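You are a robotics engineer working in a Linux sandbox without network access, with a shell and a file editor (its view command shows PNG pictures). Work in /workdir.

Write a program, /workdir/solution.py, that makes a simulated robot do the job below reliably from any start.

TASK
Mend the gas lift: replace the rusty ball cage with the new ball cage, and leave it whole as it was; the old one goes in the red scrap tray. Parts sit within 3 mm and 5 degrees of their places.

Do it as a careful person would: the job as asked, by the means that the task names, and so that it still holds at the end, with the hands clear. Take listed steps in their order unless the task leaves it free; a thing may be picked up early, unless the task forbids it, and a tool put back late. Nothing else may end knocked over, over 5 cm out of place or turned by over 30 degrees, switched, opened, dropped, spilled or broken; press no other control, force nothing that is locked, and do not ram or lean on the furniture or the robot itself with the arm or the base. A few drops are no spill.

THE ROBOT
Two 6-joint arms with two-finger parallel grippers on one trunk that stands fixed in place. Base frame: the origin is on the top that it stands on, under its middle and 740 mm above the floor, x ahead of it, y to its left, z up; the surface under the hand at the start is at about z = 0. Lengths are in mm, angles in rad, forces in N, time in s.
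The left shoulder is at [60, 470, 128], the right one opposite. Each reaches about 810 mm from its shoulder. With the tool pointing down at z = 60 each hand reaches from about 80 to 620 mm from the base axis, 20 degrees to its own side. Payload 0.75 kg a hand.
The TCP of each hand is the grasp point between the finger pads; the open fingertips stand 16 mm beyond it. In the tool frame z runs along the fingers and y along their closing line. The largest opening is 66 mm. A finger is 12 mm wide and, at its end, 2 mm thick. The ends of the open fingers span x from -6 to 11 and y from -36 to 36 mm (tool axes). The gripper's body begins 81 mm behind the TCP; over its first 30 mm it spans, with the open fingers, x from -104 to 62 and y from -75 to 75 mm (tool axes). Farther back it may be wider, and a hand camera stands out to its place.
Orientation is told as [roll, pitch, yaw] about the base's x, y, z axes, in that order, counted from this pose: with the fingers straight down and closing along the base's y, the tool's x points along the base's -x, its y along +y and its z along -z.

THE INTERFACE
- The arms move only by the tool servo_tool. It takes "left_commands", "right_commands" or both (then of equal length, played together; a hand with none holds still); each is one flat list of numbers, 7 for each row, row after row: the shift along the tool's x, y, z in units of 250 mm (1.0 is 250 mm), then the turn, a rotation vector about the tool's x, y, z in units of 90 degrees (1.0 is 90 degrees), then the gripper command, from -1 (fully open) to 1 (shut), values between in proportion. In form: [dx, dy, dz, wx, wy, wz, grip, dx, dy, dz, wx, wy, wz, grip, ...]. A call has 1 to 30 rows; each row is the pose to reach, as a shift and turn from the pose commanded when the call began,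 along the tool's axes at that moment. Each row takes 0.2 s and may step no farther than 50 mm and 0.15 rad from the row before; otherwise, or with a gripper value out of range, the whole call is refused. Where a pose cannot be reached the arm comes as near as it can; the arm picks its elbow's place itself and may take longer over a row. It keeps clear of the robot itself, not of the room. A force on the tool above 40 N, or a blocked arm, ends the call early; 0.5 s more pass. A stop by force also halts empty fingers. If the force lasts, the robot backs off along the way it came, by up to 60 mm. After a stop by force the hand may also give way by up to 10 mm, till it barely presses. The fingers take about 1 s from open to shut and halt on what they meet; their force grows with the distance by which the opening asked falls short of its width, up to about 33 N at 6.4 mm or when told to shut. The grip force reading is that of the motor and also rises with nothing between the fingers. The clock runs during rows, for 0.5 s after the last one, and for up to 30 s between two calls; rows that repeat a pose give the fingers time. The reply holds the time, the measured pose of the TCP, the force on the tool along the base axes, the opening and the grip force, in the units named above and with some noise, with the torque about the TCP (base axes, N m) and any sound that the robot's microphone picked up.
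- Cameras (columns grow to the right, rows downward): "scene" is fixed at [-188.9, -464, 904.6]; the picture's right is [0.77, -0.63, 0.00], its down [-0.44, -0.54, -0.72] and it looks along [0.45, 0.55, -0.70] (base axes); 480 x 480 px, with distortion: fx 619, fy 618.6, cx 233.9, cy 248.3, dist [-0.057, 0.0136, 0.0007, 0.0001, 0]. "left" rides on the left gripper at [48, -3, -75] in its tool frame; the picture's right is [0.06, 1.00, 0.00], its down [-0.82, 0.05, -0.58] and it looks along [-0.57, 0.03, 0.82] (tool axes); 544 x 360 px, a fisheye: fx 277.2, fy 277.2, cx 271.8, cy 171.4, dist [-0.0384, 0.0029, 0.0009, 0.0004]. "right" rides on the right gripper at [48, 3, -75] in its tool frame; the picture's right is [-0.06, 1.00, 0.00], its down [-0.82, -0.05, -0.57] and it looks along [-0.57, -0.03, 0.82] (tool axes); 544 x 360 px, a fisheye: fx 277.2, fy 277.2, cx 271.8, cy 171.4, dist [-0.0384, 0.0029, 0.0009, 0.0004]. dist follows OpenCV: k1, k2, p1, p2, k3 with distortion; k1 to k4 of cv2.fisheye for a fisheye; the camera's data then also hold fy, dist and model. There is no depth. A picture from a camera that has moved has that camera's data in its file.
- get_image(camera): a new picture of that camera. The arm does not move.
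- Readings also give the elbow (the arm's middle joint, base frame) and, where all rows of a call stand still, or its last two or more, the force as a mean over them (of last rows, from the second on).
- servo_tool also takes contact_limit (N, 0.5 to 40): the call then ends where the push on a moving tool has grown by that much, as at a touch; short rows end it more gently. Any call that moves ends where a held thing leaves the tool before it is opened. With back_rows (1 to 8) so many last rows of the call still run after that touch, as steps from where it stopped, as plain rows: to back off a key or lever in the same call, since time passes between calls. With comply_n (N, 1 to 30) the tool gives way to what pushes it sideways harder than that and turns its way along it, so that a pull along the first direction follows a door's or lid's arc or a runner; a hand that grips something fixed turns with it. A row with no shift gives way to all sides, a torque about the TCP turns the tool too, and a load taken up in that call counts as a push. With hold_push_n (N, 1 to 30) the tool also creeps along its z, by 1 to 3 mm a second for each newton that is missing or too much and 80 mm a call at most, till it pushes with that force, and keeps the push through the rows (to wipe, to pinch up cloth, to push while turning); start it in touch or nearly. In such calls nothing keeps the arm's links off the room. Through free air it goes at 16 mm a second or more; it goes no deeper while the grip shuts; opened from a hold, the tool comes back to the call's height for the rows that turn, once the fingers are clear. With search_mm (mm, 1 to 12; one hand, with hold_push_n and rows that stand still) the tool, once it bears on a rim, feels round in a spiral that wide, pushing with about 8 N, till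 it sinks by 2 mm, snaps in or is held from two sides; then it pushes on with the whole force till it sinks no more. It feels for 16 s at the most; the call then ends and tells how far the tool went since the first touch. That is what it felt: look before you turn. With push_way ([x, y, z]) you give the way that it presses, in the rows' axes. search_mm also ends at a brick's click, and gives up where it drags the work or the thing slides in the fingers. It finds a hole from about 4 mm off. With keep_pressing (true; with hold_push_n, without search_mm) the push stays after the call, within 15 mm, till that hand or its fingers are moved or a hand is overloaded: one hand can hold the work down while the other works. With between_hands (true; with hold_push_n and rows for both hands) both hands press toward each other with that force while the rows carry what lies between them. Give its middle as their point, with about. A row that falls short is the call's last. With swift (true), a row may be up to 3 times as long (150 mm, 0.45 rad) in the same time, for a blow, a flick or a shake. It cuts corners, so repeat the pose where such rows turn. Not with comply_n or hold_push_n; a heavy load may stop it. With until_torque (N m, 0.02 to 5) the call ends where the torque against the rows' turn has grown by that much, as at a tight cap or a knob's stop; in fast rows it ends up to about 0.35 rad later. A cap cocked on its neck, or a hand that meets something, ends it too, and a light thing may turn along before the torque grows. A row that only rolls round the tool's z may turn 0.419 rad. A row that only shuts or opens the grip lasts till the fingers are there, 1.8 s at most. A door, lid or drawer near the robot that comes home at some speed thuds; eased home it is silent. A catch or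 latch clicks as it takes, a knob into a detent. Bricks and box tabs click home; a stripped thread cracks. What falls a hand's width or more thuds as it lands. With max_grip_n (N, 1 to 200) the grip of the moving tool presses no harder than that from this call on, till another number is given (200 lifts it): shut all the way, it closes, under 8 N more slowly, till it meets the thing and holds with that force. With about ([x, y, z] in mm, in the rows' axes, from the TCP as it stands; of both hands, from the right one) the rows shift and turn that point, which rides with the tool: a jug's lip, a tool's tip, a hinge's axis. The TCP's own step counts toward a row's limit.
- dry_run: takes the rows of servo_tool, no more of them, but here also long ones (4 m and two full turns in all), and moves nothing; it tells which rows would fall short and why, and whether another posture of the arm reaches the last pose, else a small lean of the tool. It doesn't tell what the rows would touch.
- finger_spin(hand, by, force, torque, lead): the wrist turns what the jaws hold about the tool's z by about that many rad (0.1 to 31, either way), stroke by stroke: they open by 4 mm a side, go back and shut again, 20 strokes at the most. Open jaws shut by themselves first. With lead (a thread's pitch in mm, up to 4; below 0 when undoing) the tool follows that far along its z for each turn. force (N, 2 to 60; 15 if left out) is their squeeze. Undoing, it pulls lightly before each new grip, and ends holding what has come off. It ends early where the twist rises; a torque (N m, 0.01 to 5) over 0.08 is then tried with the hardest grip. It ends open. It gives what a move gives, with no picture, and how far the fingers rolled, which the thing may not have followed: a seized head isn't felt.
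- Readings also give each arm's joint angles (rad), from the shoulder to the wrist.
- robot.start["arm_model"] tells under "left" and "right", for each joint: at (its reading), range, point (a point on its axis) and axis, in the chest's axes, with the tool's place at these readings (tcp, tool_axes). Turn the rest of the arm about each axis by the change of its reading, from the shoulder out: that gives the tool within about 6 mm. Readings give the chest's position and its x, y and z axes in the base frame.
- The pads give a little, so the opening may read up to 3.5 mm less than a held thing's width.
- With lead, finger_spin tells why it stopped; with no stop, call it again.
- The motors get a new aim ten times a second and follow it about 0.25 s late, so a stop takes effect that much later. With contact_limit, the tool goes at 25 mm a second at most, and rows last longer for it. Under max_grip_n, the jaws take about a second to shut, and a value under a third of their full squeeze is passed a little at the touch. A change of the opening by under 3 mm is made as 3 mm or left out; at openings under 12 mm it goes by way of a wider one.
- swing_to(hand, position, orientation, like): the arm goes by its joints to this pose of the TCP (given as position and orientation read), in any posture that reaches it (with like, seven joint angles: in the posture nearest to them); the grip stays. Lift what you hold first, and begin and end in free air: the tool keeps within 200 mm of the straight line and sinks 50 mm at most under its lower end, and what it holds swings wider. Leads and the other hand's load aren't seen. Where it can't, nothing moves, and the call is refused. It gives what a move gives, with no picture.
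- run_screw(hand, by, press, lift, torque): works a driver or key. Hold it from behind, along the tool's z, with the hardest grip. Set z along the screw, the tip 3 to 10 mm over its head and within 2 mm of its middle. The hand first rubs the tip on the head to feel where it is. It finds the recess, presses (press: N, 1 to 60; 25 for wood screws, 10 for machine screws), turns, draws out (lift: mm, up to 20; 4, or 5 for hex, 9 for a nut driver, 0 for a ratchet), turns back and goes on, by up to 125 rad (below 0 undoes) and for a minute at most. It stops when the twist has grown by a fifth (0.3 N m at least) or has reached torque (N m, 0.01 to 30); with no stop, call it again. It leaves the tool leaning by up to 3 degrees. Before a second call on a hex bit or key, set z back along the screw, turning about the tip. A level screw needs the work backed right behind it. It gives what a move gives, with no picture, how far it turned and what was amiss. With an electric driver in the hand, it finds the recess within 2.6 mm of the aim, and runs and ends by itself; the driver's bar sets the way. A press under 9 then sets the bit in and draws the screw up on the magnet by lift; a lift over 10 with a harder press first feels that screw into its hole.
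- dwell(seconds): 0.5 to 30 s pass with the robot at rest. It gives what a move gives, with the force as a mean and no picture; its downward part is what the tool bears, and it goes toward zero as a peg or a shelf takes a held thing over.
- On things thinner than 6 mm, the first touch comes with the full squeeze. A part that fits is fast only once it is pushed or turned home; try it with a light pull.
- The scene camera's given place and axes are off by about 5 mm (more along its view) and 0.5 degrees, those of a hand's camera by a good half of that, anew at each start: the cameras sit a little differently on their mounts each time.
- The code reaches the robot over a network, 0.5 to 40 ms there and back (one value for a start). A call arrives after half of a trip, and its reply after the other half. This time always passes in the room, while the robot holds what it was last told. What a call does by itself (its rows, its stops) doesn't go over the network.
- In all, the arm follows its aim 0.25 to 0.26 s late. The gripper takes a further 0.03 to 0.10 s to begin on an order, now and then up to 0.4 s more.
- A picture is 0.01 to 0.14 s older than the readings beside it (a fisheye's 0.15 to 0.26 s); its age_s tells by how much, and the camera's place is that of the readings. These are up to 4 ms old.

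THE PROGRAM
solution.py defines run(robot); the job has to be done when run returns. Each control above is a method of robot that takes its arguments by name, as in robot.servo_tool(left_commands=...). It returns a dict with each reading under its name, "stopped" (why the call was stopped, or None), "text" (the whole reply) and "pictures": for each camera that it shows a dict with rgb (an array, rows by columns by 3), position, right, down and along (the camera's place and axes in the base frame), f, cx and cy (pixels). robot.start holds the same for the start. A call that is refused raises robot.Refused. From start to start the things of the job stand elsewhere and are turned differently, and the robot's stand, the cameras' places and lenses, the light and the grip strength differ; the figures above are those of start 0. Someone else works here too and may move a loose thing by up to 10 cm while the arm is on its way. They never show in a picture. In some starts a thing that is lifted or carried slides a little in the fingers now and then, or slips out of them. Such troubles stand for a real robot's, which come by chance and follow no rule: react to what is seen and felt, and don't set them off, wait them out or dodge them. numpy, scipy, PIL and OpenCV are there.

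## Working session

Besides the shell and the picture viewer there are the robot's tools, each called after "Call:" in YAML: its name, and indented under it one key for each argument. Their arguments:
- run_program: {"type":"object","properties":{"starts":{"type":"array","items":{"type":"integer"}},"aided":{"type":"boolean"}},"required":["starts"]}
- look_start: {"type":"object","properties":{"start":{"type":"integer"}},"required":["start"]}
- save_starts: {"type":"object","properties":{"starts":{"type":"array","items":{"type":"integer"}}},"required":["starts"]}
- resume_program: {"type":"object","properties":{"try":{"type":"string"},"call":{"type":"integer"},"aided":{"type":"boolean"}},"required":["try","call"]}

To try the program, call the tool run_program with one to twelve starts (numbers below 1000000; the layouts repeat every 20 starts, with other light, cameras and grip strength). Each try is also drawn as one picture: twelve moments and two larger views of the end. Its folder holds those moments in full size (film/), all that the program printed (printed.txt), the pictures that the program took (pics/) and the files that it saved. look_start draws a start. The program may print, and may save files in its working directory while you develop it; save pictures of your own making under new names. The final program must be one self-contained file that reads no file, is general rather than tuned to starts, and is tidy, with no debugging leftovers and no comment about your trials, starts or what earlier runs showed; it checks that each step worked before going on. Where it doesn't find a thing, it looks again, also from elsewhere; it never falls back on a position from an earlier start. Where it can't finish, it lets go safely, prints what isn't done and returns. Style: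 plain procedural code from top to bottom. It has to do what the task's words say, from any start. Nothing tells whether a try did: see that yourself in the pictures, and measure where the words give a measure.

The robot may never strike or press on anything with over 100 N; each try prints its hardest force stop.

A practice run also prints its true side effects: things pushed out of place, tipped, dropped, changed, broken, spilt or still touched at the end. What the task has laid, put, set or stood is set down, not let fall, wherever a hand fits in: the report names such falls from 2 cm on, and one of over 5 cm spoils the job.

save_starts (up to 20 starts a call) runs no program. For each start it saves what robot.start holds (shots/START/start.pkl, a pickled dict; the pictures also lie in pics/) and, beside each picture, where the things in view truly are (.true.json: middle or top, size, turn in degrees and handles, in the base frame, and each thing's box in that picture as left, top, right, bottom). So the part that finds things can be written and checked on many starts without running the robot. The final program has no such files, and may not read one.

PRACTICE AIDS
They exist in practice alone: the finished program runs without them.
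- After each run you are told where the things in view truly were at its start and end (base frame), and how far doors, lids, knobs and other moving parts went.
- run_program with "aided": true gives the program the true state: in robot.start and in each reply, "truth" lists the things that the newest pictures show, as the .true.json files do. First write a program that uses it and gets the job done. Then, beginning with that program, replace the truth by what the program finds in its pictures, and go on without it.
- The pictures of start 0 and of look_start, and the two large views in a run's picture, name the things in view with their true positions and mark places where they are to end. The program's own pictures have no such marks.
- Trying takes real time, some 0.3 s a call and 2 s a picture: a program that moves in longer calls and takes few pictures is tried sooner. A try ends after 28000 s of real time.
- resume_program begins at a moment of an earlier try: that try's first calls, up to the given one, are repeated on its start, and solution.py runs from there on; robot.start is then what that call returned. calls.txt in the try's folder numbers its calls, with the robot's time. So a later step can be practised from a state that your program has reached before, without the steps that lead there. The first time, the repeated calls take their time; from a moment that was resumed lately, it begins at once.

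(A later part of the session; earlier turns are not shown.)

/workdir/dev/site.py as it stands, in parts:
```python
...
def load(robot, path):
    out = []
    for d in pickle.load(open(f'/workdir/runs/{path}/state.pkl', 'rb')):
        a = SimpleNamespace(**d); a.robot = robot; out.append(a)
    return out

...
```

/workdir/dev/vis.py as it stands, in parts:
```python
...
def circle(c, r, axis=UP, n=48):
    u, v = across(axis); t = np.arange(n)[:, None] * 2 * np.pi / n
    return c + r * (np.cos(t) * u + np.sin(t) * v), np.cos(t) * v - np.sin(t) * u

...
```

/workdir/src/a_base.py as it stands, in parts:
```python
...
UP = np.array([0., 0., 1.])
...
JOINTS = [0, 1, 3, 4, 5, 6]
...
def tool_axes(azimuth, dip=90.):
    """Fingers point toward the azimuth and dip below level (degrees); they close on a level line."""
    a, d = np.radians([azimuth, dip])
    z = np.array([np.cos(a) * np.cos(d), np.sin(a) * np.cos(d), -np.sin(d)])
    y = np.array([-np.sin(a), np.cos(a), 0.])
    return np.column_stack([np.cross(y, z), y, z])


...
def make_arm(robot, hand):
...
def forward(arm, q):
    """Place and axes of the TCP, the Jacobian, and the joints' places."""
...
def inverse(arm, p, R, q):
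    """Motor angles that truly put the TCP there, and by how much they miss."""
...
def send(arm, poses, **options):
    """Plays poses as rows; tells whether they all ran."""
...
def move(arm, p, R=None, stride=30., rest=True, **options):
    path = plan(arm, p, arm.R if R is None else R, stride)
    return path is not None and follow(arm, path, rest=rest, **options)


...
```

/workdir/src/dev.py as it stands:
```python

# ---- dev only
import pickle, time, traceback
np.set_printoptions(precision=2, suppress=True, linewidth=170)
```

View /workdir/v/m.png

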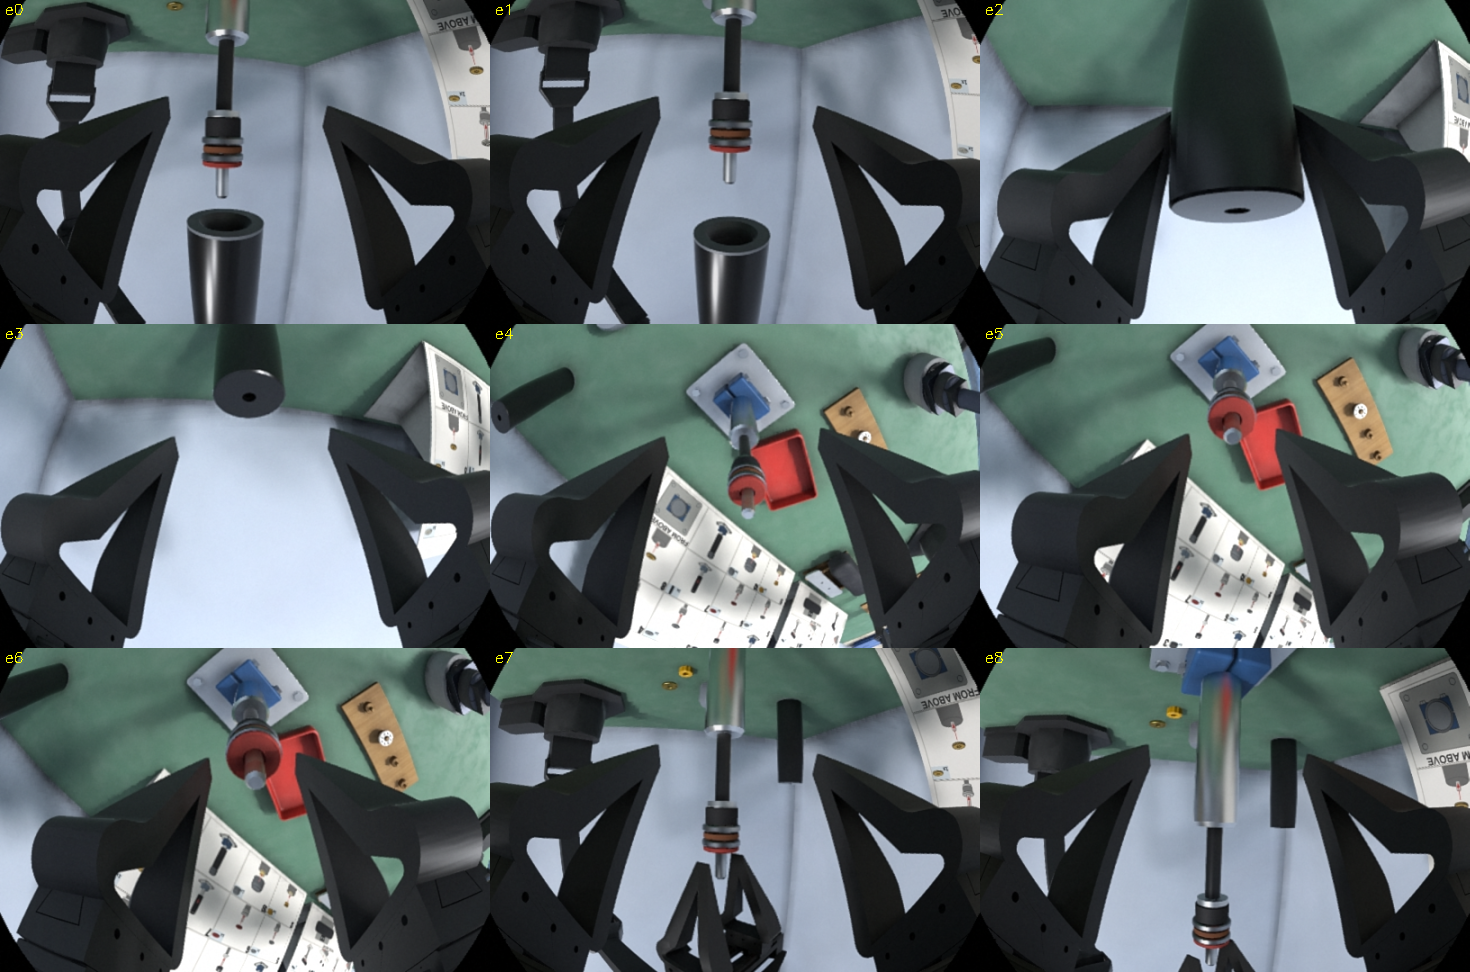

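```bash
cd /workdir; cat dev/e10.py; head -70 runs/012_start5/printed.txt
```

```text
def run(robot):
    a=make_arm(robot,'right'); rng=np.random.default_rng(0); L=[]
    def log(): L.append((a.aim,a.q,a.J,a.force,a.reply['right_wrist_torque']))
    for P,R in [(np.array([287,-157,310.]),tool_axes(54)),(np.array([300,-400,60.]),tool_axes(16))]:
        move(a,at_height(P,310),R); move(a,P,R); print('arr',a.p-P, a.play*1000,a.middle*1000)
        for k in range(5):
            T=P+rng.normal(0,6,3); move(a,T,R,rest=False); log(); s=f'move {a.p-T}'
            for i in range(4):
                nudge(a,T-a.p); log(); s+=f' {a.p-T}'
            print(s)
        print(a.play*1000,a.middle*1000); s=''
        for i in range(12):
            T=T-UP; nudge(a,T-a.p); log(); s+=f' {np.round(a.p-T,1)}'
        print(s)
        for k in range(4):
            T=P+rng.normal(0,6,3); move(a,T,R); print('rest',a.p-T,a.force,end=' '); p=a.p; take_reading(a,robot.dwell(seconds=3)); print(a.p-p)
        move(a,at_height(P,310),R)
    pickle.dump(L,open('L.pkl','wb'))
    A=[];B=[]
    a.offset=np.zeros(6)
    for aim,q,J,F,T in L:
        A.append(inverse(a,*aim,q)[0]-q); B.append(J.T@np.r_[F,np.array(T)*1000]/1000)
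    A=np.array(A);B=np.array(B)
    print('k',[(round(np.polyfit(A[:,j],B[:,j],1)[0],1),round(np.corrcoef(A[:,j],B[:,j])[0,1],2)) for j in range(6)])
arr [ 1.38 -0.6   0.99] [ 3.55 18.2   9.    4.    4.74  3.27] [ -6.01 -13.41  -2.28   8.56   0.76  -2.22]
move [ 0.04 -0.11 -1.14] [-0.35 -0.41  0.65] [-0.16  0.87 -0.05] [-0.06  0.19 -0.05] [-0.06  0.1  -0.04]
move [0.16 0.01 0.53] [-0.64  0.3  -0.17] [ 1.16 -0.31  2.82] [-0.53  1.71  2.24] [-0.63 -0.79 -1.07]
move [ 0.07  0.51 -2.38] [-0.32  0.51 -0.58] [ 1.06 -0.19 -0.28] [ 0.18 -0.36  0.42] [-0.73  0.4  -0.68]
move [0.47 0.14 2.14] [-0.31  0.04  1.15] [-0.71 -0.46 -0.75] [ 0.1  -0.47 -0.05] [ 0.39 -0.07  0.15]
move [ 0.24 -0.68  1.08] [-0.96  0.6  -2.63] [-0.55 -0.99  2.87] [-0.15 -0.17  0.39] [-0.26  0.01 -0.54]
[ 2.51 19.07  8.74  4.8   3.59  4.15] [ -5.23 -17.44   0.63  12.59  -3.24  -1.62]
 [-0.1  0.3  0.3] [ 0.3  0.3 -0.2] [-0.2 -0.4  0.5] [-0.2 -0.4  1.4] [-0.3 -0.4  0.3] [-0.1  0.3  0.2] [ 0.2 -0.2 -0.6] [-0.7  0.8 -0. ] [ 0.2 -0.2 -1.8] [-0.2 -0.2  0.5] [-0.2  0.8  0.1] [-0.4  0.5  0.8]
rest [-0.73 -1.23 -0.21] [-3.8 -3.6 -6.6] [-0.18  0.31  0.81]
rest [-0.48 -0.44  1.16] [-3.1 -4.8 -5.3] [-0.01  0.08  0.5 ]
rest [ 1.39  2.58 -1.12] [6.1 8.1 7.2] [-0.1 -0.2 -0.2]
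rest [-0.63 -1.86  0.96] [-5.1 -5.4 -8.2] [-0.09 -0.09  1.11]
arr [-0.58 -0.88 -2.42] [ 2.54 22.03 10.82  4.11  2.38  4.24] [ -4.28 -11.7    7.16   5.96  -8.15  -0.  ]
move [ 0.61 -0.25  2.48] [-0.98 -0.65 -0.43] [1.63 0.46 1.36] [-1.27 -0.04 -1.33] [-0.67 -0.15 -0.53]
move [ 0.57  0.67 -0.06] [ 0.36  0.36 -0.27] [-0.24 -0.03  0.05] [ 0.67 -0.44  0.43] [-1.33 -1.04 -1.56]
move [-1.64 -0.28 -1.24] [ 0.35  0.22 -0.04] [0.36 0.1  0.16] [0.36 0.12 0.16] [0.16 0.24 0.15]
move [1.34 0.38 1.57] [-1.37 -0.32 -0.3 ] [-0.48 -0.22 -0.39] [-0.09 -0.12 -0.18] [ 0.22 -0.31  0.11]
move [ 0.43  0.27 -1.87] [ 0.15 -0.24  0.4 ] [-0.57 -0.44 -0.3 ] [1.24 1.05 1.02] [ 0.23 -0.15  0.21]
[ 2.38 15.7   8.21  3.63  4.06  3.1 ] [ 0.55 -7.49 -0.26  5.53 -0.48 -2.93]
 [0.1 0.  0.5] [0.3 0.2 0.7] [0.3 0.2 0.2] [-0.6  0.3 -0.7] [-0.7  0.3  0.2] [ 0.4 -0.   0.2] [0.6 0.8 0.4] [-0.7  0.5 -0.7] [-0.2  0.2 -0.1] [-1.1 -0.2 -0.2] [-0.5  0.4 -0.7] [ 0.6  0.1 -0.3]
rest [0.11 0.1  0.53] [-2.3  0.1 -1.6] [0.52 0.32 0.48]
rest [2.2  0.86 2.02] [2.7 0.4 1. ] [-0.32  0.01 -0.21]
rest [-0.9  -0.17  0.15] [-1.2  0.7 -0.6] [ 0.19 -0.    0.1 ]
rest [0.74 0.13 0.35] [ 2.5  1.6 -0.2] [-0.21 -0.1  -0.2 ]
k [(np.float64(-12.0), np.float64(-0.24)), (np.float64(28.5), np.float64(0.29)), (np.float64(-200.8), np.float64(-0.9)), (np.float64(-0.8), np.float64(-0.03)), (np.float64(71.2), np.float64(0.37)), (np.float64(-4.2), np.float64(-0.43))]
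```

```bash
cd /workdir; cat > dev/e11.py <<'EOF'
def run(robot):
    a=make_arm(robot,'right'); L=[]
    P,R=np.array([287,-157,310.]),tool_axes(54)
    move(a,P,R); off=a.offset
    base=inverse(a,*a.aim,a.q)[0]
    for j,step,n in ((0,.001,8),(1,.004,9),(2,.002,9),(4,.0015,8)):
        seq=list(range(1,n+1))+[n,n]+list(range(n-1,-n-1,-1))+[-n,-n]+list(range(-n+1,1))
        for k in seq:
            c=base.copy(); c[j]+=k*step
            send(a,[forward(a,c)[:2]])
            L.append((j,c,a.q,a.p,a.J,a.force,np.array(a.reply['right_wrist_torque']),a.reply['clock']))
    pickle.dump(L,open('L.pkl','wb'))
EOF
cat src/a_base.py src/dev.py dev/e11.py > solution.py
```

```text
(no output)
```

Call:
run_program:
  starts: [5]
  aided: true

```text
start 5: the program ran to its end; ended at 118 s after 153 calls; force stops 0; side effects: none; picture: runs/013_start5/film.png
truly, at the start (base frame, mm): new ball cage middle [132.0, 47.0, 22.0], turned -90.0 degrees; outer column middle [252.0, -122.0, 153.0], turned -90.0 degrees; column end cap middle [252.0, -122.0, 243.0], turned -90.0 degrees; red scrap tray top [238.0, 99.0, 4.0], turned -76.0 degrees; arm pad middle [307.0, 413.0, 37.0], turned -90.0 degrees; pad plate middle [385.0, 413.0, 21.0], turned -90.0 degrees; armrest leaflet middle [531.0, 568.0, 133.0], turned -90.0 degrees; armrest column middle [332.0, 799.0, 105.0], turned -90.0 degrees; height trigger middle [192.0, 773.0, 31.0], turned -90.0 degrees
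truly, at the end (base frame, mm): new ball cage middle [132.0, 47.0, 22.0], turned -90.0 degrees; outer column middle [252.0, -122.0, 153.0], turned -90.0 degrees; column end cap middle [252.0, -122.0, 243.0], turned -90.0 degrees; red scrap tray top [238.0, 99.0, 4.0], turned -76.0 degrees; arm pad middle [307.0, 413.0, 37.0], turned -90.0 degrees; pad plate middle [385.0, 413.0, 21.0], turned -90.0 degrees; armrest leaflet middle [531.0, 568.0, 133.0], turned -90.0 degrees; scrap tray middle [238.0, 99.0, 14.0], turned -76.0 degrees; gas lift leaflet middle [516.0, 94.0, 133.0], turned -90.0 degrees; armrest column middle [332.0, 799.0, 105.0], turned -90.0 degrees; height trigger middle [192.0, 773.0, 31.0], turned -90.0 degrees
```

```bash
cd /workdir; cat > dev/plot.py <<'EOF'
import cv2,numpy as np
def plot(series,size=(420,320),title='',equal=False):
    im=np.full((size[1],size[0],3),255,np.uint8); A=np.concatenate([np.c_[x,y] for x,y in series]); lo,hi=A.min(0),A.max(0); d=(hi-lo)*.06+1e-9; lo=lo-d; hi=hi+d
    cols=[(200,0,0),(0,0,220),(0,150,0),(200,0,200),(0,150,200),(0,0,0)]
    f=lambda P:((P-lo)/(hi-lo)*[size[0],-size[1]]+[0,size[1]]).astype(int)
    for k,(x,y) in enumerate(series):
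        P=f(np.c_[x,y]); cv2.polylines(im,[P.astype(np.int32)],False,cols[k%6],1,16)
        for p in P: cv2.circle(im,tuple(map(int,p)),2,cols[k%6],-1)
    cv2.putText(im,f'{title} x {lo[0]:.1f}..{hi[0]:.1f} y {lo[1]:.1f}..{hi[1]:.1f}',(4,12),0,.42,(0,0,0),1); cv2.rectangle(im,(0,0),(size[0]-1,size[1]-1),(0,0,0))
    return im
def grid(ims,cols,name):
    while len(ims)%cols: ims.append(ims[0]*0)
    cv2.imwrite(f'/workdir/v/{name}.png',np.vstack([np.hstack(ims[i:i+cols]) for i in range(0,len(ims),cols)]))
EOF
cat > /tmp/p.py <<'EOF'
import sys,pickle; sys.path.insert(0,'/workdir/dev')
from plot import *
L=pickle.load(open('/workdir/runs/013_start5/L.pkl','rb')); ims=[]
for j in (0,1,2,4):
    S=[l for l in L if l[0]==j]; c=np.array([l[1][j] for l in S])*1000; q=np.array([l[2][j] for l in S])*1000; p=np.array([l[3] for l in S]); J=S[0][4]
    d=(p-p[0])@J[:3,j]/(J[:3,j]@J[:3,j])*1000
    tau=np.array([(l[4].T@np.r_[l[5],l[6]*1000])[j]/1000 for l in S])
    ims+=[plot([(c-c[0],q-q[0]),(c-c[0],d)],title=f'j{j} q vs cmd'),plot([(c-q,tau)],title='tau vs lag'),plot([(np.arange(len(p)),p[:,k]-p[0,k]) for k in range(3)],title='xyz')]
grid(ims,3,'p')
EOF
python3 /tmp/p.py
```

```text
(no output)
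```

View /workdir/v/p.png

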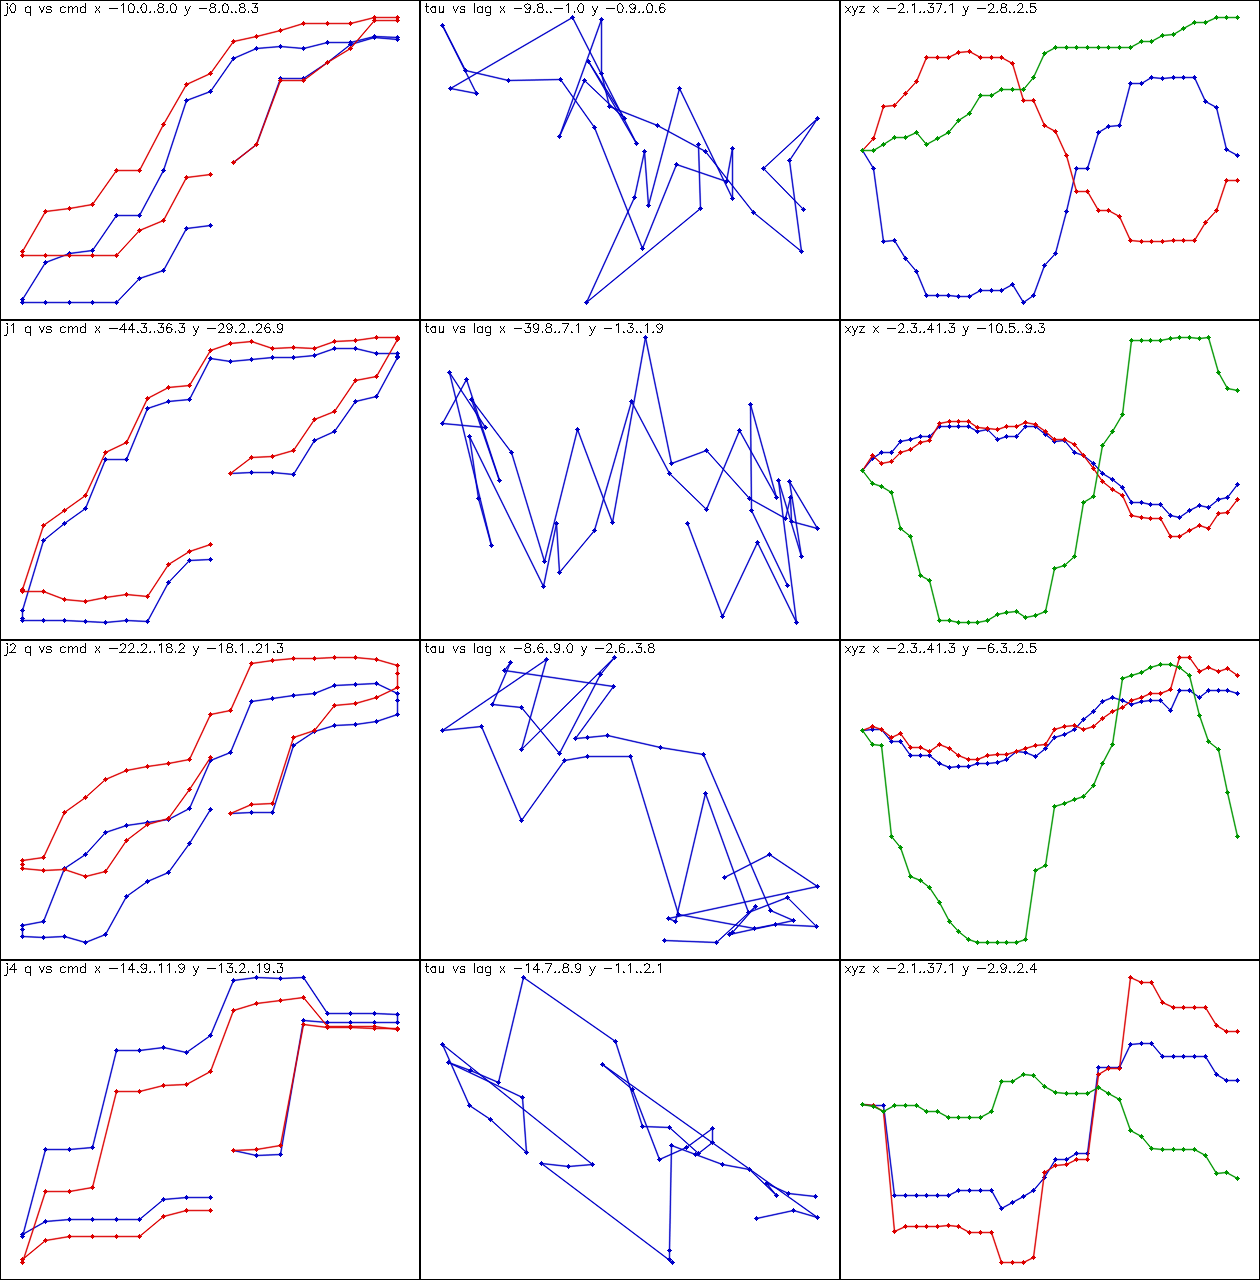

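```bash
cd /workdir; cat > /tmp/p2.py <<'EOF'
import sys,pickle,numpy as np
np.set_printoptions(precision=2, suppress=True, linewidth=190)
L=pickle.load(open('/workdir/runs/013_start5/L.pkl','rb'))
for j in (4,2):
    S=[l for l in L if l[0]==j]
    for l in S:
        tau=l[4].T@np.r_[l[5],l[6]*1000]/1000
        print(j,f'{(l[1][j]-S[0][1][j])*1000:6.1f}', np.round((l[2]-S[0][2])*1000,1), l[3]-S[0][3], 'tau',tau,'F',l[5],'T',l[6], l[7])
EOF
python3 /tmp/p2.py | cut -c1-200
```

```text
4    0.0 [0. 0. 0. 0. 0. 0.] [0. 0. 0.] tau [-0.06 -0.45 -0.83 -0.06 -0.5  -0.01] F [1.3 1.5 1.8] T [ 0.07 -0.08  0.01] 91.5
4    1.5 [-0.1 -0.4  0.6  0.2 -0.6 -0. ] [-0.01 -0.02 -0.02] tau [ 0.08 -0.16 -0.55 -0.   -0.42  0.01] F [0.8 1.5 1. ] T [ 0.04 -0.08 -0.01] 92.3
4    3.0 [-0.2 -0.4  0.9  0.2 -0.4 -0. ] [-0.01 -0.11 -0.12] tau [-0.03 -0.55 -0.91 -0.06 -0.49  0.02] F [1.2 1.6 2.1] T [ 0.05 -0.09 -0.02] 93.0
4    4.5 [-0.1  0.2 -0.2  0.  13.1  0.2] [-1.49 -2.09 -0.01] tau [0.05 0.36 1.52 0.03 1.03 0.05] F [-3.3 -4.1 -3.4] T [ 0.   -0.02 -0.05] 93.8
4    6.0 [ 0.1  0.4 -0.4  0.1 13.   0.3] [-1.49 -1.99 -0.02] tau [-0.17  0.43  1.23 -0.15  0.78  0.02] F [-1.9 -3.3 -2.8] T [-0.07 -0.05 -0.02] 94.5
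4    7.5 [ 0.1  0.4 -0.4  0.1 13.   0.3] [-1.49 -1.99 -0.02] tau [-0.07 -0.59 -0.36 -0.11  0.09  0.  ] F [ 0.  -0.3  1.5] T [-0.07 -0.04  0.  ] 95.3
4    9.0 [ 0.1  0.5 -0.2  0.1 13.   0.3] [-1.49 -1.99 -0.11] tau [-0.17 -0.16  0.06 -0.12  0.2   0.04] F [-0.1 -0.7  0.3] T [-0.09  0.   -0.04] 96.0
4   10.5 [ 0.1  0.5 -0.2  0.1 13.   0.3] [-1.49 -1.99 -0.11] tau [ 0.05 -0.1   0.56 -0.01  0.4   0.01] F [-1.8 -2.2 -1.5] T [ 0.11 -0.13 -0.01] 96.8
4   10.5 [ 0.1  0.6 -0.   0.1 13.   0.3] [-1.49 -1.99 -0.21] tau [0.21 0.17 0.56 0.05 0.26 0.05] F [-1.7 -1.2 -1.7] T [ 0.07 -0.13 -0.05] 97.5
4   10.5 [-0.1  1.2 -0.8  0.  13.8  0.2] [-1.4  -2.   -0.21] tau [ 0.26 -0.22  0.19  0.11  0.14  0.04] F [-1.6 -0.9 -0.7] T [ 0.14 -0.13 -0.04] 98.3
4    9.0 [-0.2  1.1 -0.6 -0.  13.9  0.2] [-1.4  -2.1  -0.21] tau [ 0.18 -0.37  0.37  0.06  0.4   0.02] F [-2.1 -2.  -0.8] T [ 0.11 -0.13 -0.02] 99.0
4    7.5 [-0.2  1.1 -0.6 -0.  13.9  0.2] [-1.4  -2.1  -0.21] tau [-0.32  0.03  0.66 -0.22  0.41  0.  ] F [-1.  -2.8 -1.8] T [ 0.08 -0.15  0.  ] 99.8
4    6.0 [-0.2  1.  -0.8 -0.  13.9  0.2] [-1.4  -2.1  -0.11] tau [-0.09  0.62  2.13 -0.09  1.25  0.04] F [-4.1 -5.9 -5.4] T [ 0.1  -0.15 -0.04] 100.5
4    4.5 [-0.3  0.9 -2.4 -0.1 17.6 -0.1] [-1.7  -2.59  0.39] tau [0.18 1.2  3.34 0.07 1.89 0.03] F [-6.6 -8.2 -8.5] T [ 0.12 -0.14 -0.03] 101.3
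4    3.0 [-0.5  1.  -2.6 -0.2 17.5 -0.2] [-1.6  -2.59  0.38] tau [ 0.08  0.46  1.21  0.1   0.85 -0.  ] F [-2.2 -2.7 -2.4] T [-0.1   0.14  0.  ] 102.0
4    1.5 [-0.   1.1 -3.1 -1.5 17.6 -0.2] [-1.5  -2.59  0.49] tau [ 0.24  0.65  1.48  0.18  0.96 -0.02] F [-2.8 -2.9 -3.1] T [-0.11  0.15  0.02] 102.8
4    0.0 [-0.1  1.3 -3.4 -1.5 17.3 -0.2] [-1.4  -2.5   0.49] tau [ 0.11 -0.14  0.97  0.08  1.05 -0.01] F [-2.7 -3.3 -1.1] T [-0.15  0.14  0.01] 103.5
4   -1.5 [ 0.1  1.9 -3.5  1.4 11.6  0.4] [-1.2  -1.11  0.29] tau [-0.08 -0.14  0.52 -0.08  0.7  -0.  ] F [-1.2 -2.  -0.1] T [-0.22  0.1   0.  ] 104.4
4   -3.0 [-0.2  1.8 -3.1  1.2  9.9  0.3] [-0.9 -1.   0.2] tau [-0.24 -0.15 -0.09 -0.05  0.16 -0.02] F [ 0.6 -0.3  0.9] T [-0.1   0.16  0.02] 105.1
4   -4.5 [-0.2  2.1 -3.5  1.2 10.4  0.3] [-0.89 -0.99  0.19] tau [ 0.13 -0.    0.44  0.1   0.48 -0.03] F [-1.2 -1.2 -0.4] T [-0.09  0.12  0.03] 105.9
4   -6.0 [-0.3  2.4 -3.8  1.2 10.1  0.3] [-0.8  -0.89  0.19] tau [ 0.26 -0.34  0.35  0.18  0.62 -0.  ] F [-1.9 -1.5  0.2] T [-0.09  0.14  0.  ] 106.6
4   -7.5 [-0.3  2.4 -3.8  1.2 10.1  0.3] [-0.8  -0.89  0.19] tau [-0.06  0.85  2.01  0.05  1.22 -0.  ] F [-3.2 -4.7 -4.6] T [-0.03  0.12  0.  ] 107.4
4   -9.0 [ 2.1  2.2 -3.9 -5.3  0.2  0.1] [0.61 0.51 0.28] tau [-0.35 -0.34 -0.4  -0.14  0.04 -0.04] F [1.3 0.1 1.8] T [-0.14  0.16  0.04] 108.1
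4  -10.5 [ 2.2  2.4 -3.9 -5.2  0.1  0.2] [0.61 0.6  0.19] tau [-0.08 -0.61 -0.59 -0.02  0.02 -0.03] F [0.7 0.5 2.4] T [-0.13  0.13  0.03] 108.9
4  -12.0 [ 2.2  2.5 -3.7 -5.2  0.1  0.2] [0.61 0.6  0.09] tau [-0.01 -0.2  -0.26  0.05  0.04 -0.03] F [0.5 0.5 1.3] T [-0.11  0.16  0.03] 109.6
4  -13.5 [ 1.9  2.1 -1.4 -1.8 -8.7  0.1] [ 1.    2.1  -0.43] tau [ 0.05 -1.16 -2.16 -0.06 -0.94  0.01] F [3.2 4.7 6.1] T [-0.21  0.06 -0.01] 110.4
4  -13.5 [ 1.8  2.1 -1.1 -1.8 -8.6  0.1] [ 1.    2.   -0.52] tau [-0.08 -0.73 -1.8  -0.09 -0.91  0.04] F [3.3 4.4 4.9] T [-0.19  0.07 -0.04] 111.1
4  -13.5 [ 1.8  2.4 -0.7 -1.8 -8.6  0.1] [ 1.    2.01 -0.71] tau [-0.04 -0.68 -1.65 -0.1  -0.82  0.01] F [3.  4.  4.5] T [-0.19  0.05 -0.01] 111.9
4  -12.0 [ 1.8  2.  -0.2 -1.9 -7.2 -0.2] [ 0.79  1.69 -0.74] tau [ 0.08  0.39  0.74 -0.03  0.22  0.  ] F [-1.4 -1.6 -2.5] T [ 0.12 -0.18  0.  ] 112.6
4  -10.5 [ 1.7  1.9 -0.  -1.9 -7.1 -0.2] [ 0.79  1.59 -0.73] tau [-0.15 -0.21  0.19 -0.12  0.13  0.03] F [-0.7 -1.5 -0.7] T [ 0.12 -0.16 -0.03] 113.3
4   -9.0 [ 1.7  1.9 -0.  -1.9 -7.1 -0.2] [ 0.79  1.59 -0.73] tau [ 0.02  0.35  0.44 -0.01  0.04  0.01] F [-0.6 -0.7 -1.7] T [ 0.1  -0.11 -0.01] 114.1
4   -7.5 [ 1.5  1.9 -0.  -1.5 -7.1 -0.2] [ 0.79  1.6  -0.73] tau [ 0.04 -0.01  0.16  0.01 -0.02  0.04] F [-0.7 -0.6 -0.9] T [ 0.15 -0.13 -0.04] 114.9
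4   -6.0 [ 1.5  2.   0.2 -1.5 -7.1 -0.2] [ 0.79  1.6  -0.83] tau [ 0.25 -0.38 -0.51  0.07 -0.27  0.03] F [-0.1  1.1  1.1] T [ 0.05 -0.11 -0.03] 115.6
4   -4.5 [ 1.6  2.3  0.7 -1.4 -5.  -0.2] [ 0.49  1.3  -1.12] tau [ 0.3   0.41  0.29  0.08 -0.16 -0.01] F [-0.7  0.3 -1.6] T [ 0.11 -0.17  0.01] 116.3
4   -3.0 [ 1.7  2.1  1.  -1.4 -4.8 -0.2] [ 0.4   1.21 -1.12] tau [ 0.08  0.11 -0.08  0.02 -0.25  0.03] F [ 0.1  0.6 -0.4] T [ 0.1  -0.1  -0.03] 117.1
4   -1.5 [ 1.7  2.2  1.2 -1.4 -4.8 -0.2] [ 0.4   1.21 -1.21] tau [ 0.12 -0.2  -0.33 -0.01 -0.28  0.01] F [0.1 0.7 0.4] T [ 0.08 -0.15 -0.01] 117.8
2    0.0 [0. 0. 0. 0. 0. 0.] [0. 0. 0.] tau [ 0.1  -0.98 -0.94  0.06 -0.05 -0.03] F [0.5 1.  3.5] T [-0.13  0.12  0.03] 61.3
2    2.0 [0.1 1.  0.1 0.1 0.3 0. ] [ 0.01  0.11 -0.4 ] tau [-0.21 -0.99 -0.47 -0.07  0.1   0.01] F [-0.3 -1.3  1.6] T [ 0.14 -0.05 -0.01] 62.1
2    4.0 [-0.   1.   0.1  0.   0.8 -0. ] [ 0.01  0.01 -0.41] tau [ 0.01 -1.33 -1.12  0.05 -0.17 -0.01] F [0.3 0.4 3.5] T [0.09 0.01 0.01] 62.8
2    6.0 [ 0.7  1.4  8.3 -0.5 -1.5 -0.4] [-0.32 -0.19 -2.9 ] tau [-0.02 -1.42 -1.75  0.02 -0.44 -0.01] F [1.9 2.5 5.6] T [-0.12  0.14  0.01] 63.6
2    8.0 [ 0.8  0.9 10.1 -0.5 -3.3 -0.4] [-0.32 -0.09 -3.21] tau [-0.13 -1.21 -1.81 -0.06 -0.62 -0.  ] F [2.6 3.  5.4] T [-0.12  0.11  0.  ] 64.3
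2   10.0 [ 1.   2.4 10.8 -0.6  0.4 -0. ] [-0.7  -0.48 -4.  ] tau [ 0.01 -0.38  0.74  0.    0.68 -0.01] F [-2.6 -3.6 -1.6] T [ 0.16 -0.12  0.01] 65.1
2   12.0 [ 1.   2.5 11.  -0.6  0.4 -0. ] [-0.7  -0.48 -4.1 ] tau [ 0.19 -1.24 -1.64  0.13 -0.59 -0.02] F [1.4 2.7 4.6] T [0.03 0.04 0.02] 65.8
2   14.0 [ 0.9  2.8 11.3 -0.6  0.8 -0.1] [-0.7  -0.57 -4.3 ] tau [ 0.05 -1.07 -1.34  0.02 -0.43 -0.03] F [1.3 1.9 3.9] T [-0.01  0.02  0.03] 66.6
2   16.0 [ 1.5  3.2 12.1 -0.4  0.6 -0.2] [-0.9  -0.39 -4.7 ] tau [-0.04 -1.25 -1.9  -0.02 -0.71  0.03] F [2.5 3.4 5.5] T [-0.09  0.08 -0.03] 67.3
2   16.0 [ 1.6  3.3 13.8 -0.4  0.4 -0.1] [-1.   -0.49 -5.21] tau [-0.42 -1.28 -1.88 -0.18 -0.62 -0.  ] F [3.3 2.7 5.7] T [-0.13  0.14  0.  ] 68.1
2   16.0 [ 1.2  3.4 14.7 -0.2  0.7  0.3] [-0.99 -0.68 -5.49] tau [ 0.09 -1.32 -1.96  0.07 -0.71 -0.  ] F [2.3 3.6 5.7] T [-0.08  0.1   0.  ] 68.8
2   14.0 [ 1.1  3.  15.9 -0.3  0.2  0.3] [-1.   -0.78 -5.7 ] tau [ 0.17 -1.46 -1.68  0.09 -0.36 -0.  ] F [1.2 2.4 5.4] T [-0.11  0.1   0.  ] 69.6
2   12.0 [ 0.9  3.3 15.9 -0.3  0.2  0.2] [-0.9  -0.79 -5.8 ] tau [ 0.13  0.16  1.5   0.06  1.04 -0.04] F [-3.6 -4.6 -3.4] T [ 0.09 -0.07  0.04] 70.3
2   10.0 [ 1.   3.5 15.7 -0.3  0.   0.2] [-0.91 -0.69 -5.8 ] tau [-0.11  0.28  1.49 -0.04  1.   -0.02] F [-2.9 -4.6 -3.4] T [ 0.07 -0.03  0.02] 71.0
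2    8.0 [ 1.   4.2 14.7 -0.3  1.1  0.2] [-0.88 -0.66 -5.79] tau [-0.2   0.17  1.4  -0.05  0.94  0.01] F [-2.8 -4.7 -3.3] T [ 0.13 -0.05 -0.01] 71.8
2    6.0 [ 1.4  4.4 14.5 -1.6  1.1  0.2] [-0.78 -0.67 -5.8 ] tau [-0.27 -0.22  0.2  -0.07  0.44 -0.01] F [-0.2 -1.5  0.4] T [-0.1   0.15  0.01] 72.5
2    4.0 [ 1.4  4.6 14.1 -2.2  0.6  0.2] [-0.59 -0.58 -5.8 ] tau [0.06 0.8  2.09 0.08 1.16 0.03] F [-3.9 -5.  -5.2] T [ 0.09 -0.02 -0.03] 73.3
2    2.0 [ 1.6  4.6 13.8 -2.1  0.4  0.2] [-0.59 -0.49 -5.7 ] tau [ 0.12  0.69  2.01  0.11  1.17 -0.03] F [-3.9 -5.  -4.9] T [ 0.09 -0.01  0.03] 74.0
2    0.0 [ 1.8  4.5  7.4 -2.   3.8  0.3] [-0.7  -0.41 -3.82] tau [-0.05  1.02  3.43  0.04  2.06 -0.02] F [-6.5 -9.3 -8.4] T [ 0.18 -0.07  0.02] 74.8
2   -2.0 [ 1.6  4.8  6.5 -2.4  3.9  0.2] [-0.5  -0.39 -3.7 ] tau [-0.24  0.52  1.63 -0.08  1.09 -0.  ] F [-2.5 -4.5 -3.5] T [-0.05  0.07  0.  ] 75.5
2   -4.0 [ 1.5  5.   0.6 -2.2  4.7  0.2] [-0.19  0.02 -2.09] tau [ 0.19  1.05  3.48  0.17  2.06 -0.03] F [-7.1 -9.1 -8.7] T [ 0.22 -0.08  0.03] 76.3
2   -6.0 [ 1.4  5.8 -0.8 -2.2  5.6  0.2] [-0.1   0.11 -2.01] tau [ 0.11  1.09  3.12  0.07  1.81 -0.05] F [-5.9 -7.9 -7.8] T [ 0.12 -0.08  0.05] 77.0
2   -8.0 [ 1.9  5.7 -1.1 -3.5  5.3  0.2] [ 0.02  0.13 -1.89] tau [ 0.05  0.6   1.56  0.06  0.98 -0.04] F [-2.7 -3.7 -3.5] T [-0.04  0.07  0.04] 77.8
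2  -10.0 [-0.5  5.8 -1.5 -0.2  5.1 -0.2] [ 0.31  0.03 -1.8 ] tau [0.27 0.82 2.47 0.11 1.66 0.03] F [-5.1 -5.7 -5.3] T [-0.15  0.05 -0.03] 78.5
2  -12.0 [-0.8  5.6 -2.3 -0.2  4.4  0.3] [ 0.5   0.11 -1.51] tau [0.15 1.06 2.52 0.02 1.54 0.04] F [-4.6 -5.5 -5.8] T [-0.14  0.   -0.04] 79.3
2  -14.0 [-1.   6.1 -5.1 -0.3  4.6  0.2] [ 0.8   0.31 -0.91] tau [ 0.04  1.36  3.36 -0.02  1.98  0.01] F [-5.9 -7.9 -8.1] T [-0.05 -0.04 -0.01] 80.0
2  -16.0 [-0.9  6.  -6.8 -0.5  4.3  0.2] [ 0.91  0.52 -0.4 ] tau [0.16 1.11 3.22 0.06 1.88 0.03] F [-6.4 -8.  -8.1] T [ 0.11 -0.13 -0.03] 80.8
2  -18.0 [ -0.5   6.2 -13.4  -0.5   7.8  -0.2] [0.81 0.62 1.4 ] tau [-0.56  0.84  2.89 -0.24  1.86  0.01] F [-4.5 -8.6 -6.9] T [ 0.06 -0.03 -0.01] 81.7
2  -20.0 [ -0.1   6.3 -13.8  -0.3   7.6  -0.1] [0.71 0.81 1.5 ] tau [ 0.05  0.44  1.85  0.07  1.33 -0.02] F [-3.8 -5.1 -4. ] T [-0.02  0.07  0.02] 82.5
2  -20.0 [ -0.2   6.4 -14.3  -0.3   7.3  -0.1] [0.8  0.9  1.59] tau [-0.14  0.55  1.86  0.02  1.28 -0.07] F [-3.1 -5.2 -4.1] T [0.   0.12 0.07] 83.2
2  -20.0 [  0.6   6.7 -15.1  -1.6   7.6   0. ] [0.82 1.01 1.71] tau [-0.18  0.95  1.91 -0.05  1.06 -0.04] F [-2.5 -4.4 -4.7] T [-0.02  0.06  0.04] 84.0
2  -18.0 [  0.6   6.6 -15.3  -1.6   7.6  -0. ] [0.82 1.01 1.81] tau [ 0.34  0.55  1.67  0.21  1.09 -0.04] F [-3.7 -3.8 -3.8] T [-0.01  0.06  0.04] 84.7
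2  -16.0 [  1.2   6.4 -15.1  -1.3   7.8   0.2] [0.53 1.11 1.81] tau [-0.54  0.59  1.53 -0.23  1.   -0.04] F [-1.4 -4.5 -3.4] T [-0.06  0.09  0.04] 85.5
2  -14.0 [  1.5   7.3 -16.   -1.7   3.8   0.3] [1.1 2.  1.7] tau [ 0.05 -1.06 -1.6   0.08 -0.56 -0.08] F [2.2 2.9 4.9] T [-0.09  0.17  0.08] 86.2
2  -12.0 [  1.5   7.1 -14.9  -1.7   3.1   0.3] [1.09 1.99 1.49] tau [-0.3  -0.97 -1.8  -0.2  -0.81 -0.  ] F [3.4 3.4 5.1] T [-0.14  0.05  0.  ] 87.0
2  -10.0 [  1.4   6.5 -10.2  -1.7   2.2   0.2] [0.9  1.6  0.39] tau [ 0.5  -1.06 -2.08  0.21 -0.91  0.04] F [2.2 5.4 6. ] T [-0.2   0.11 -0.04] 87.7
2   -8.0 [ 1.1  6.9 -8.4 -1.8  0.6  0.2] [ 1.1   1.72 -0.29] tau [ 0.17 -1.08 -2.03 -0.02 -0.96  0.06] F [2.6 4.6 5.5] T [-0.14 -0.03 -0.06] 88.5
2   -6.0 [ 1.   6.7 -7.3 -1.9  0.3  0.1] [ 1.09  1.6  -0.51] tau [ 0.26 -0.79 -1.52  0.08 -0.71  0.02] F [1.8 3.7 4.2] T [-0.11  0.03 -0.02] 89.2
2   -4.0 [ 0.6  7.1 -3.7 -0.7 -1.6  0.1] [ 1.08  1.7  -1.71] tau [-0.23 -1.6  -2.24 -0.2  -0.81  0.03] F [3.1 3.4 6.5] T [-0.13 -0.01 -0.03] 90.0
2   -2.0 [ 0.2  7.1  0.5 -0.2 -2.9  0.1] [ 1.01  1.51 -2.89] tau [-0.   -1.5  -2.2  -0.05 -0.81  0.04] F [2.7 3.9 6.4] T [-0.14  0.04 -0.04] 90.8
```

```bash
cd /workdir; cat > dev/e12.py <<'EOF'
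def run(robot):
    a=make_arm(robot,'right')
    P,R=np.array([287,-157,310.]),tool_axes(54)
    move(a,P,R); p0=a.p; q0=a.q; A,RA=a.aim
    def show(tag):
        r=a.reply; print(f'{tag:10s}',np.round(a.p-p0,1),np.round((a.q-q0)*1000,1),'F',a.force,'T',r['right_wrist_torque'],np.round((np.array(r['right_joint angles'])[JOINTS]-q0)*1000).astype(int))
    for k in range(4): send(a,[(A,RA)]); show('same')
    for k in range(8): send(a,[(A+UP*.01*(k+1),RA)]); show('tiny')
    for k in range(10): send(a,[(A+UP*.5*(k%2),RA)]); show(f'ab{k%2}')
    for k in range(14): send(a,[(A-UP*.5*k,RA)]); show(f'down{k}')
    for k in range(4): send(a,[(A-UP*(6.5+4*k+.5*i),RA) for i in range(1,9)]); show(f'slow{k}')
    print(a.reply['text'])
EOF
cat src/a_base.py src/dev.py dev/e12.py > solution.py
```

```text
(no output)
```

Call:
run_program:
  starts: [5]
  aided: true

```text
start 5: the program ran to its end; ended at 39 s after 41 calls; force stops 0; side effects: none; picture: runs/014_start5/film.png
truly, at the start (base frame, mm): new ball cage middle [132.0, 47.0, 22.0], turned -90.0 degrees; outer column middle [252.0, -122.0, 153.0], turned -90.0 degrees; column end cap middle [252.0, -122.0, 243.0], turned -90.0 degrees; red scrap tray top [238.0, 99.0, 4.0], turned -76.0 degrees; arm pad middle [307.0, 413.0, 37.0], turned -90.0 degrees; pad plate middle [385.0, 413.0, 21.0], turned -90.0 degrees; armrest leaflet middle [531.0, 568.0, 133.0], turned -90.0 degrees; armrest column middle [332.0, 799.0, 105.0], turned -90.0 degrees; height trigger middle [192.0, 773.0, 31.0], turned -90.0 degrees
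truly, at the end (base frame, mm): new ball cage middle [132.0, 47.0, 22.0], turned -90.0 degrees; outer column middle [252.0, -122.0, 153.0], turned -90.0 degrees; column end cap middle [252.0, -122.0, 243.0], turned -90.0 degrees; red scrap tray top [238.0, 99.0, 4.0], turned -76.0 degrees; arm pad middle [307.0, 413.0, 37.0], turned -90.0 degrees; pad plate middle [385.0, 413.0, 21.0], turned -90.0 degrees; armrest leaflet middle [531.0, 568.0, 133.0], turned -90.0 degrees; scrap tray middle [238.0, 99.0, 14.0], turned -76.0 degrees; gas lift leaflet middle [516.0, 94.0, 133.0], turned -90.0 degrees; armrest column middle [332.0, 799.0, 105.0], turned -90.0 degrees; height trigger middle [192.0, 773.0, 31.0], turned -90.0 degrees
.09, -0.02] [ 2 -1 -3  1 -6  0]
down5      [0.  2.  0.1] [  2.7  -1.4   1.5   0.6 -10.1  -0.3] F [4.9 6.5 6.9] T [-0.19, 0.1, 0.03] [  2  -1   2   1 -10   0]
down6      [ 0.1  2.2 -0.1] [  2.8  -1.3   2.    0.6 -11.5  -0.2] F [4.6 4.9 5.8] T [-0.16, 0.13, -0.01] [  2  -1   2   1 -12   0]
down7      [ 0.1  2.2 -0.3] [  2.8  -1.6   3.    0.6 -12.2  -0.2] F [3.6 4.7 5.2] T [-0.12, 0.1, 0.01] [  2  -1   4   1 -12   0]
down8      [ 0.1  2.1 -0.4] [  2.6  -1.8   3.7   0.6 -12.5  -0.3] F [4.1 5.5 5.3] T [-0.18, 0.1, -0.01] [  2  -1   4   1 -13   0]
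down9      [ 0.3  2.  -0.6] [  2.2  -2.    4.7   0.4 -13.2  -0.4] F [4.3 5.2 5.7] T [-0.17, 0.08, 0.0] [  2  -1   6   1 -13   0]
down10     [ 0.1  2.2 -3.2] [  2.8  -1.9  13.6   0.6 -18.5  -0.2] F [4.4 7.  6.8] T [-0.18, 0.1, 0.01] [  2  -1  14   1 -19   0]
down11     [ 0.2  2.4 -3.4] [  2.9  -2.1  14.7   0.7 -20.4  -0.2] F [4.4 6.4 6.9] T [-0.15, 0.12, -0.05] [  2  -1  16   1 -20   0]
down12     [ 0.2  2.4 -3.5] [  2.9  -1.9  14.7   0.7 -20.1  -0.2] F [4.6 6.5 6.4] T [-0.14, 0.09, 0.01] [  2  -1  16   1 -20   0]
down13     [ 0.1  2.2 -4.8] [  2.8  -2.5  19.9   0.6 -22.8  -0.2] F [4.7 7.  7.1] T [-0.19, 0.1, 0.02] [  2  -2  19   1 -24   0]
slow0      [ 0.6  3.1 -9.8] [  3.4  -3.   38.    0.2 -38.9  -0. ] F [6.1 7.4 6.2] T [-0.16, 0.11, 0.03] [  4  -2  39   1 -39   0]
slow1      [  0.8   3.2 -16.4] [  2.8  -3.4  61.5   0.7 -55.   -0.1] F [5.7 8.7 7.3] T [-0.15, 0.1, 0.01] [  2  -2  63   1 -55   0]
slow2      [  1.2   3.5 -21.9] [  2.6  -4.8  82.2   0.4 -72.1  -0.1] F [7.2 9.8 6.5] T [-0.17, 0.13, 0.04] [  2  -4  82   1 -73   0]
slow3      [  1.1   4.1 -26. ] [  3.5  -5.9  97.6   0.8 -85.4   0.2] F [7.9 9.8 6.1] T [-0.16, 0.12, 0.01] [  2  -6  98   1 -85   0]
clock: 38.9
left_position: [300.3, 469.6, 325.5]
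left_orientation: [-0.002, 0.011, 0.0]
left_ft_force: [0.3, -0.1, -0.2]
left_wrist_torque: [0.02, -0.06, 0.01]
left_gripper_width: 66.1
left_gripper_force: 0.0
left_joint angles: [0.0, -0.335, 0.0, 1.587, 0.002, 1.901, 0.0]
left_elbow: [17.1, 470.0, 431.0]
right_position: [289.4, -152.5, 277.7]
right_orientation: [-0.013, 0.028, 0.946]
right_ft_force: [7.9, 9.8, 6.1]
right_wrist_torque: [-0.16, 0.12, 0.01]
right_gripper_width: 66.1
right_gripper_force: 0.0
right_joint angles: [0.949, 0.15, 0.0, 1.213, -0.012, 1.808, 0.0]
right_elbow: [120.1, -386.1, 416.0]
right joints allow a turn about the tool's z of: [2.967, -2.967]
chest position: [-0.1, 0.1, 128.0]
chest axes: [[1.0, 0.0, 0.0], [0.0, 1.0, 0.0], [0.0, 0.0, 1.0]]
```

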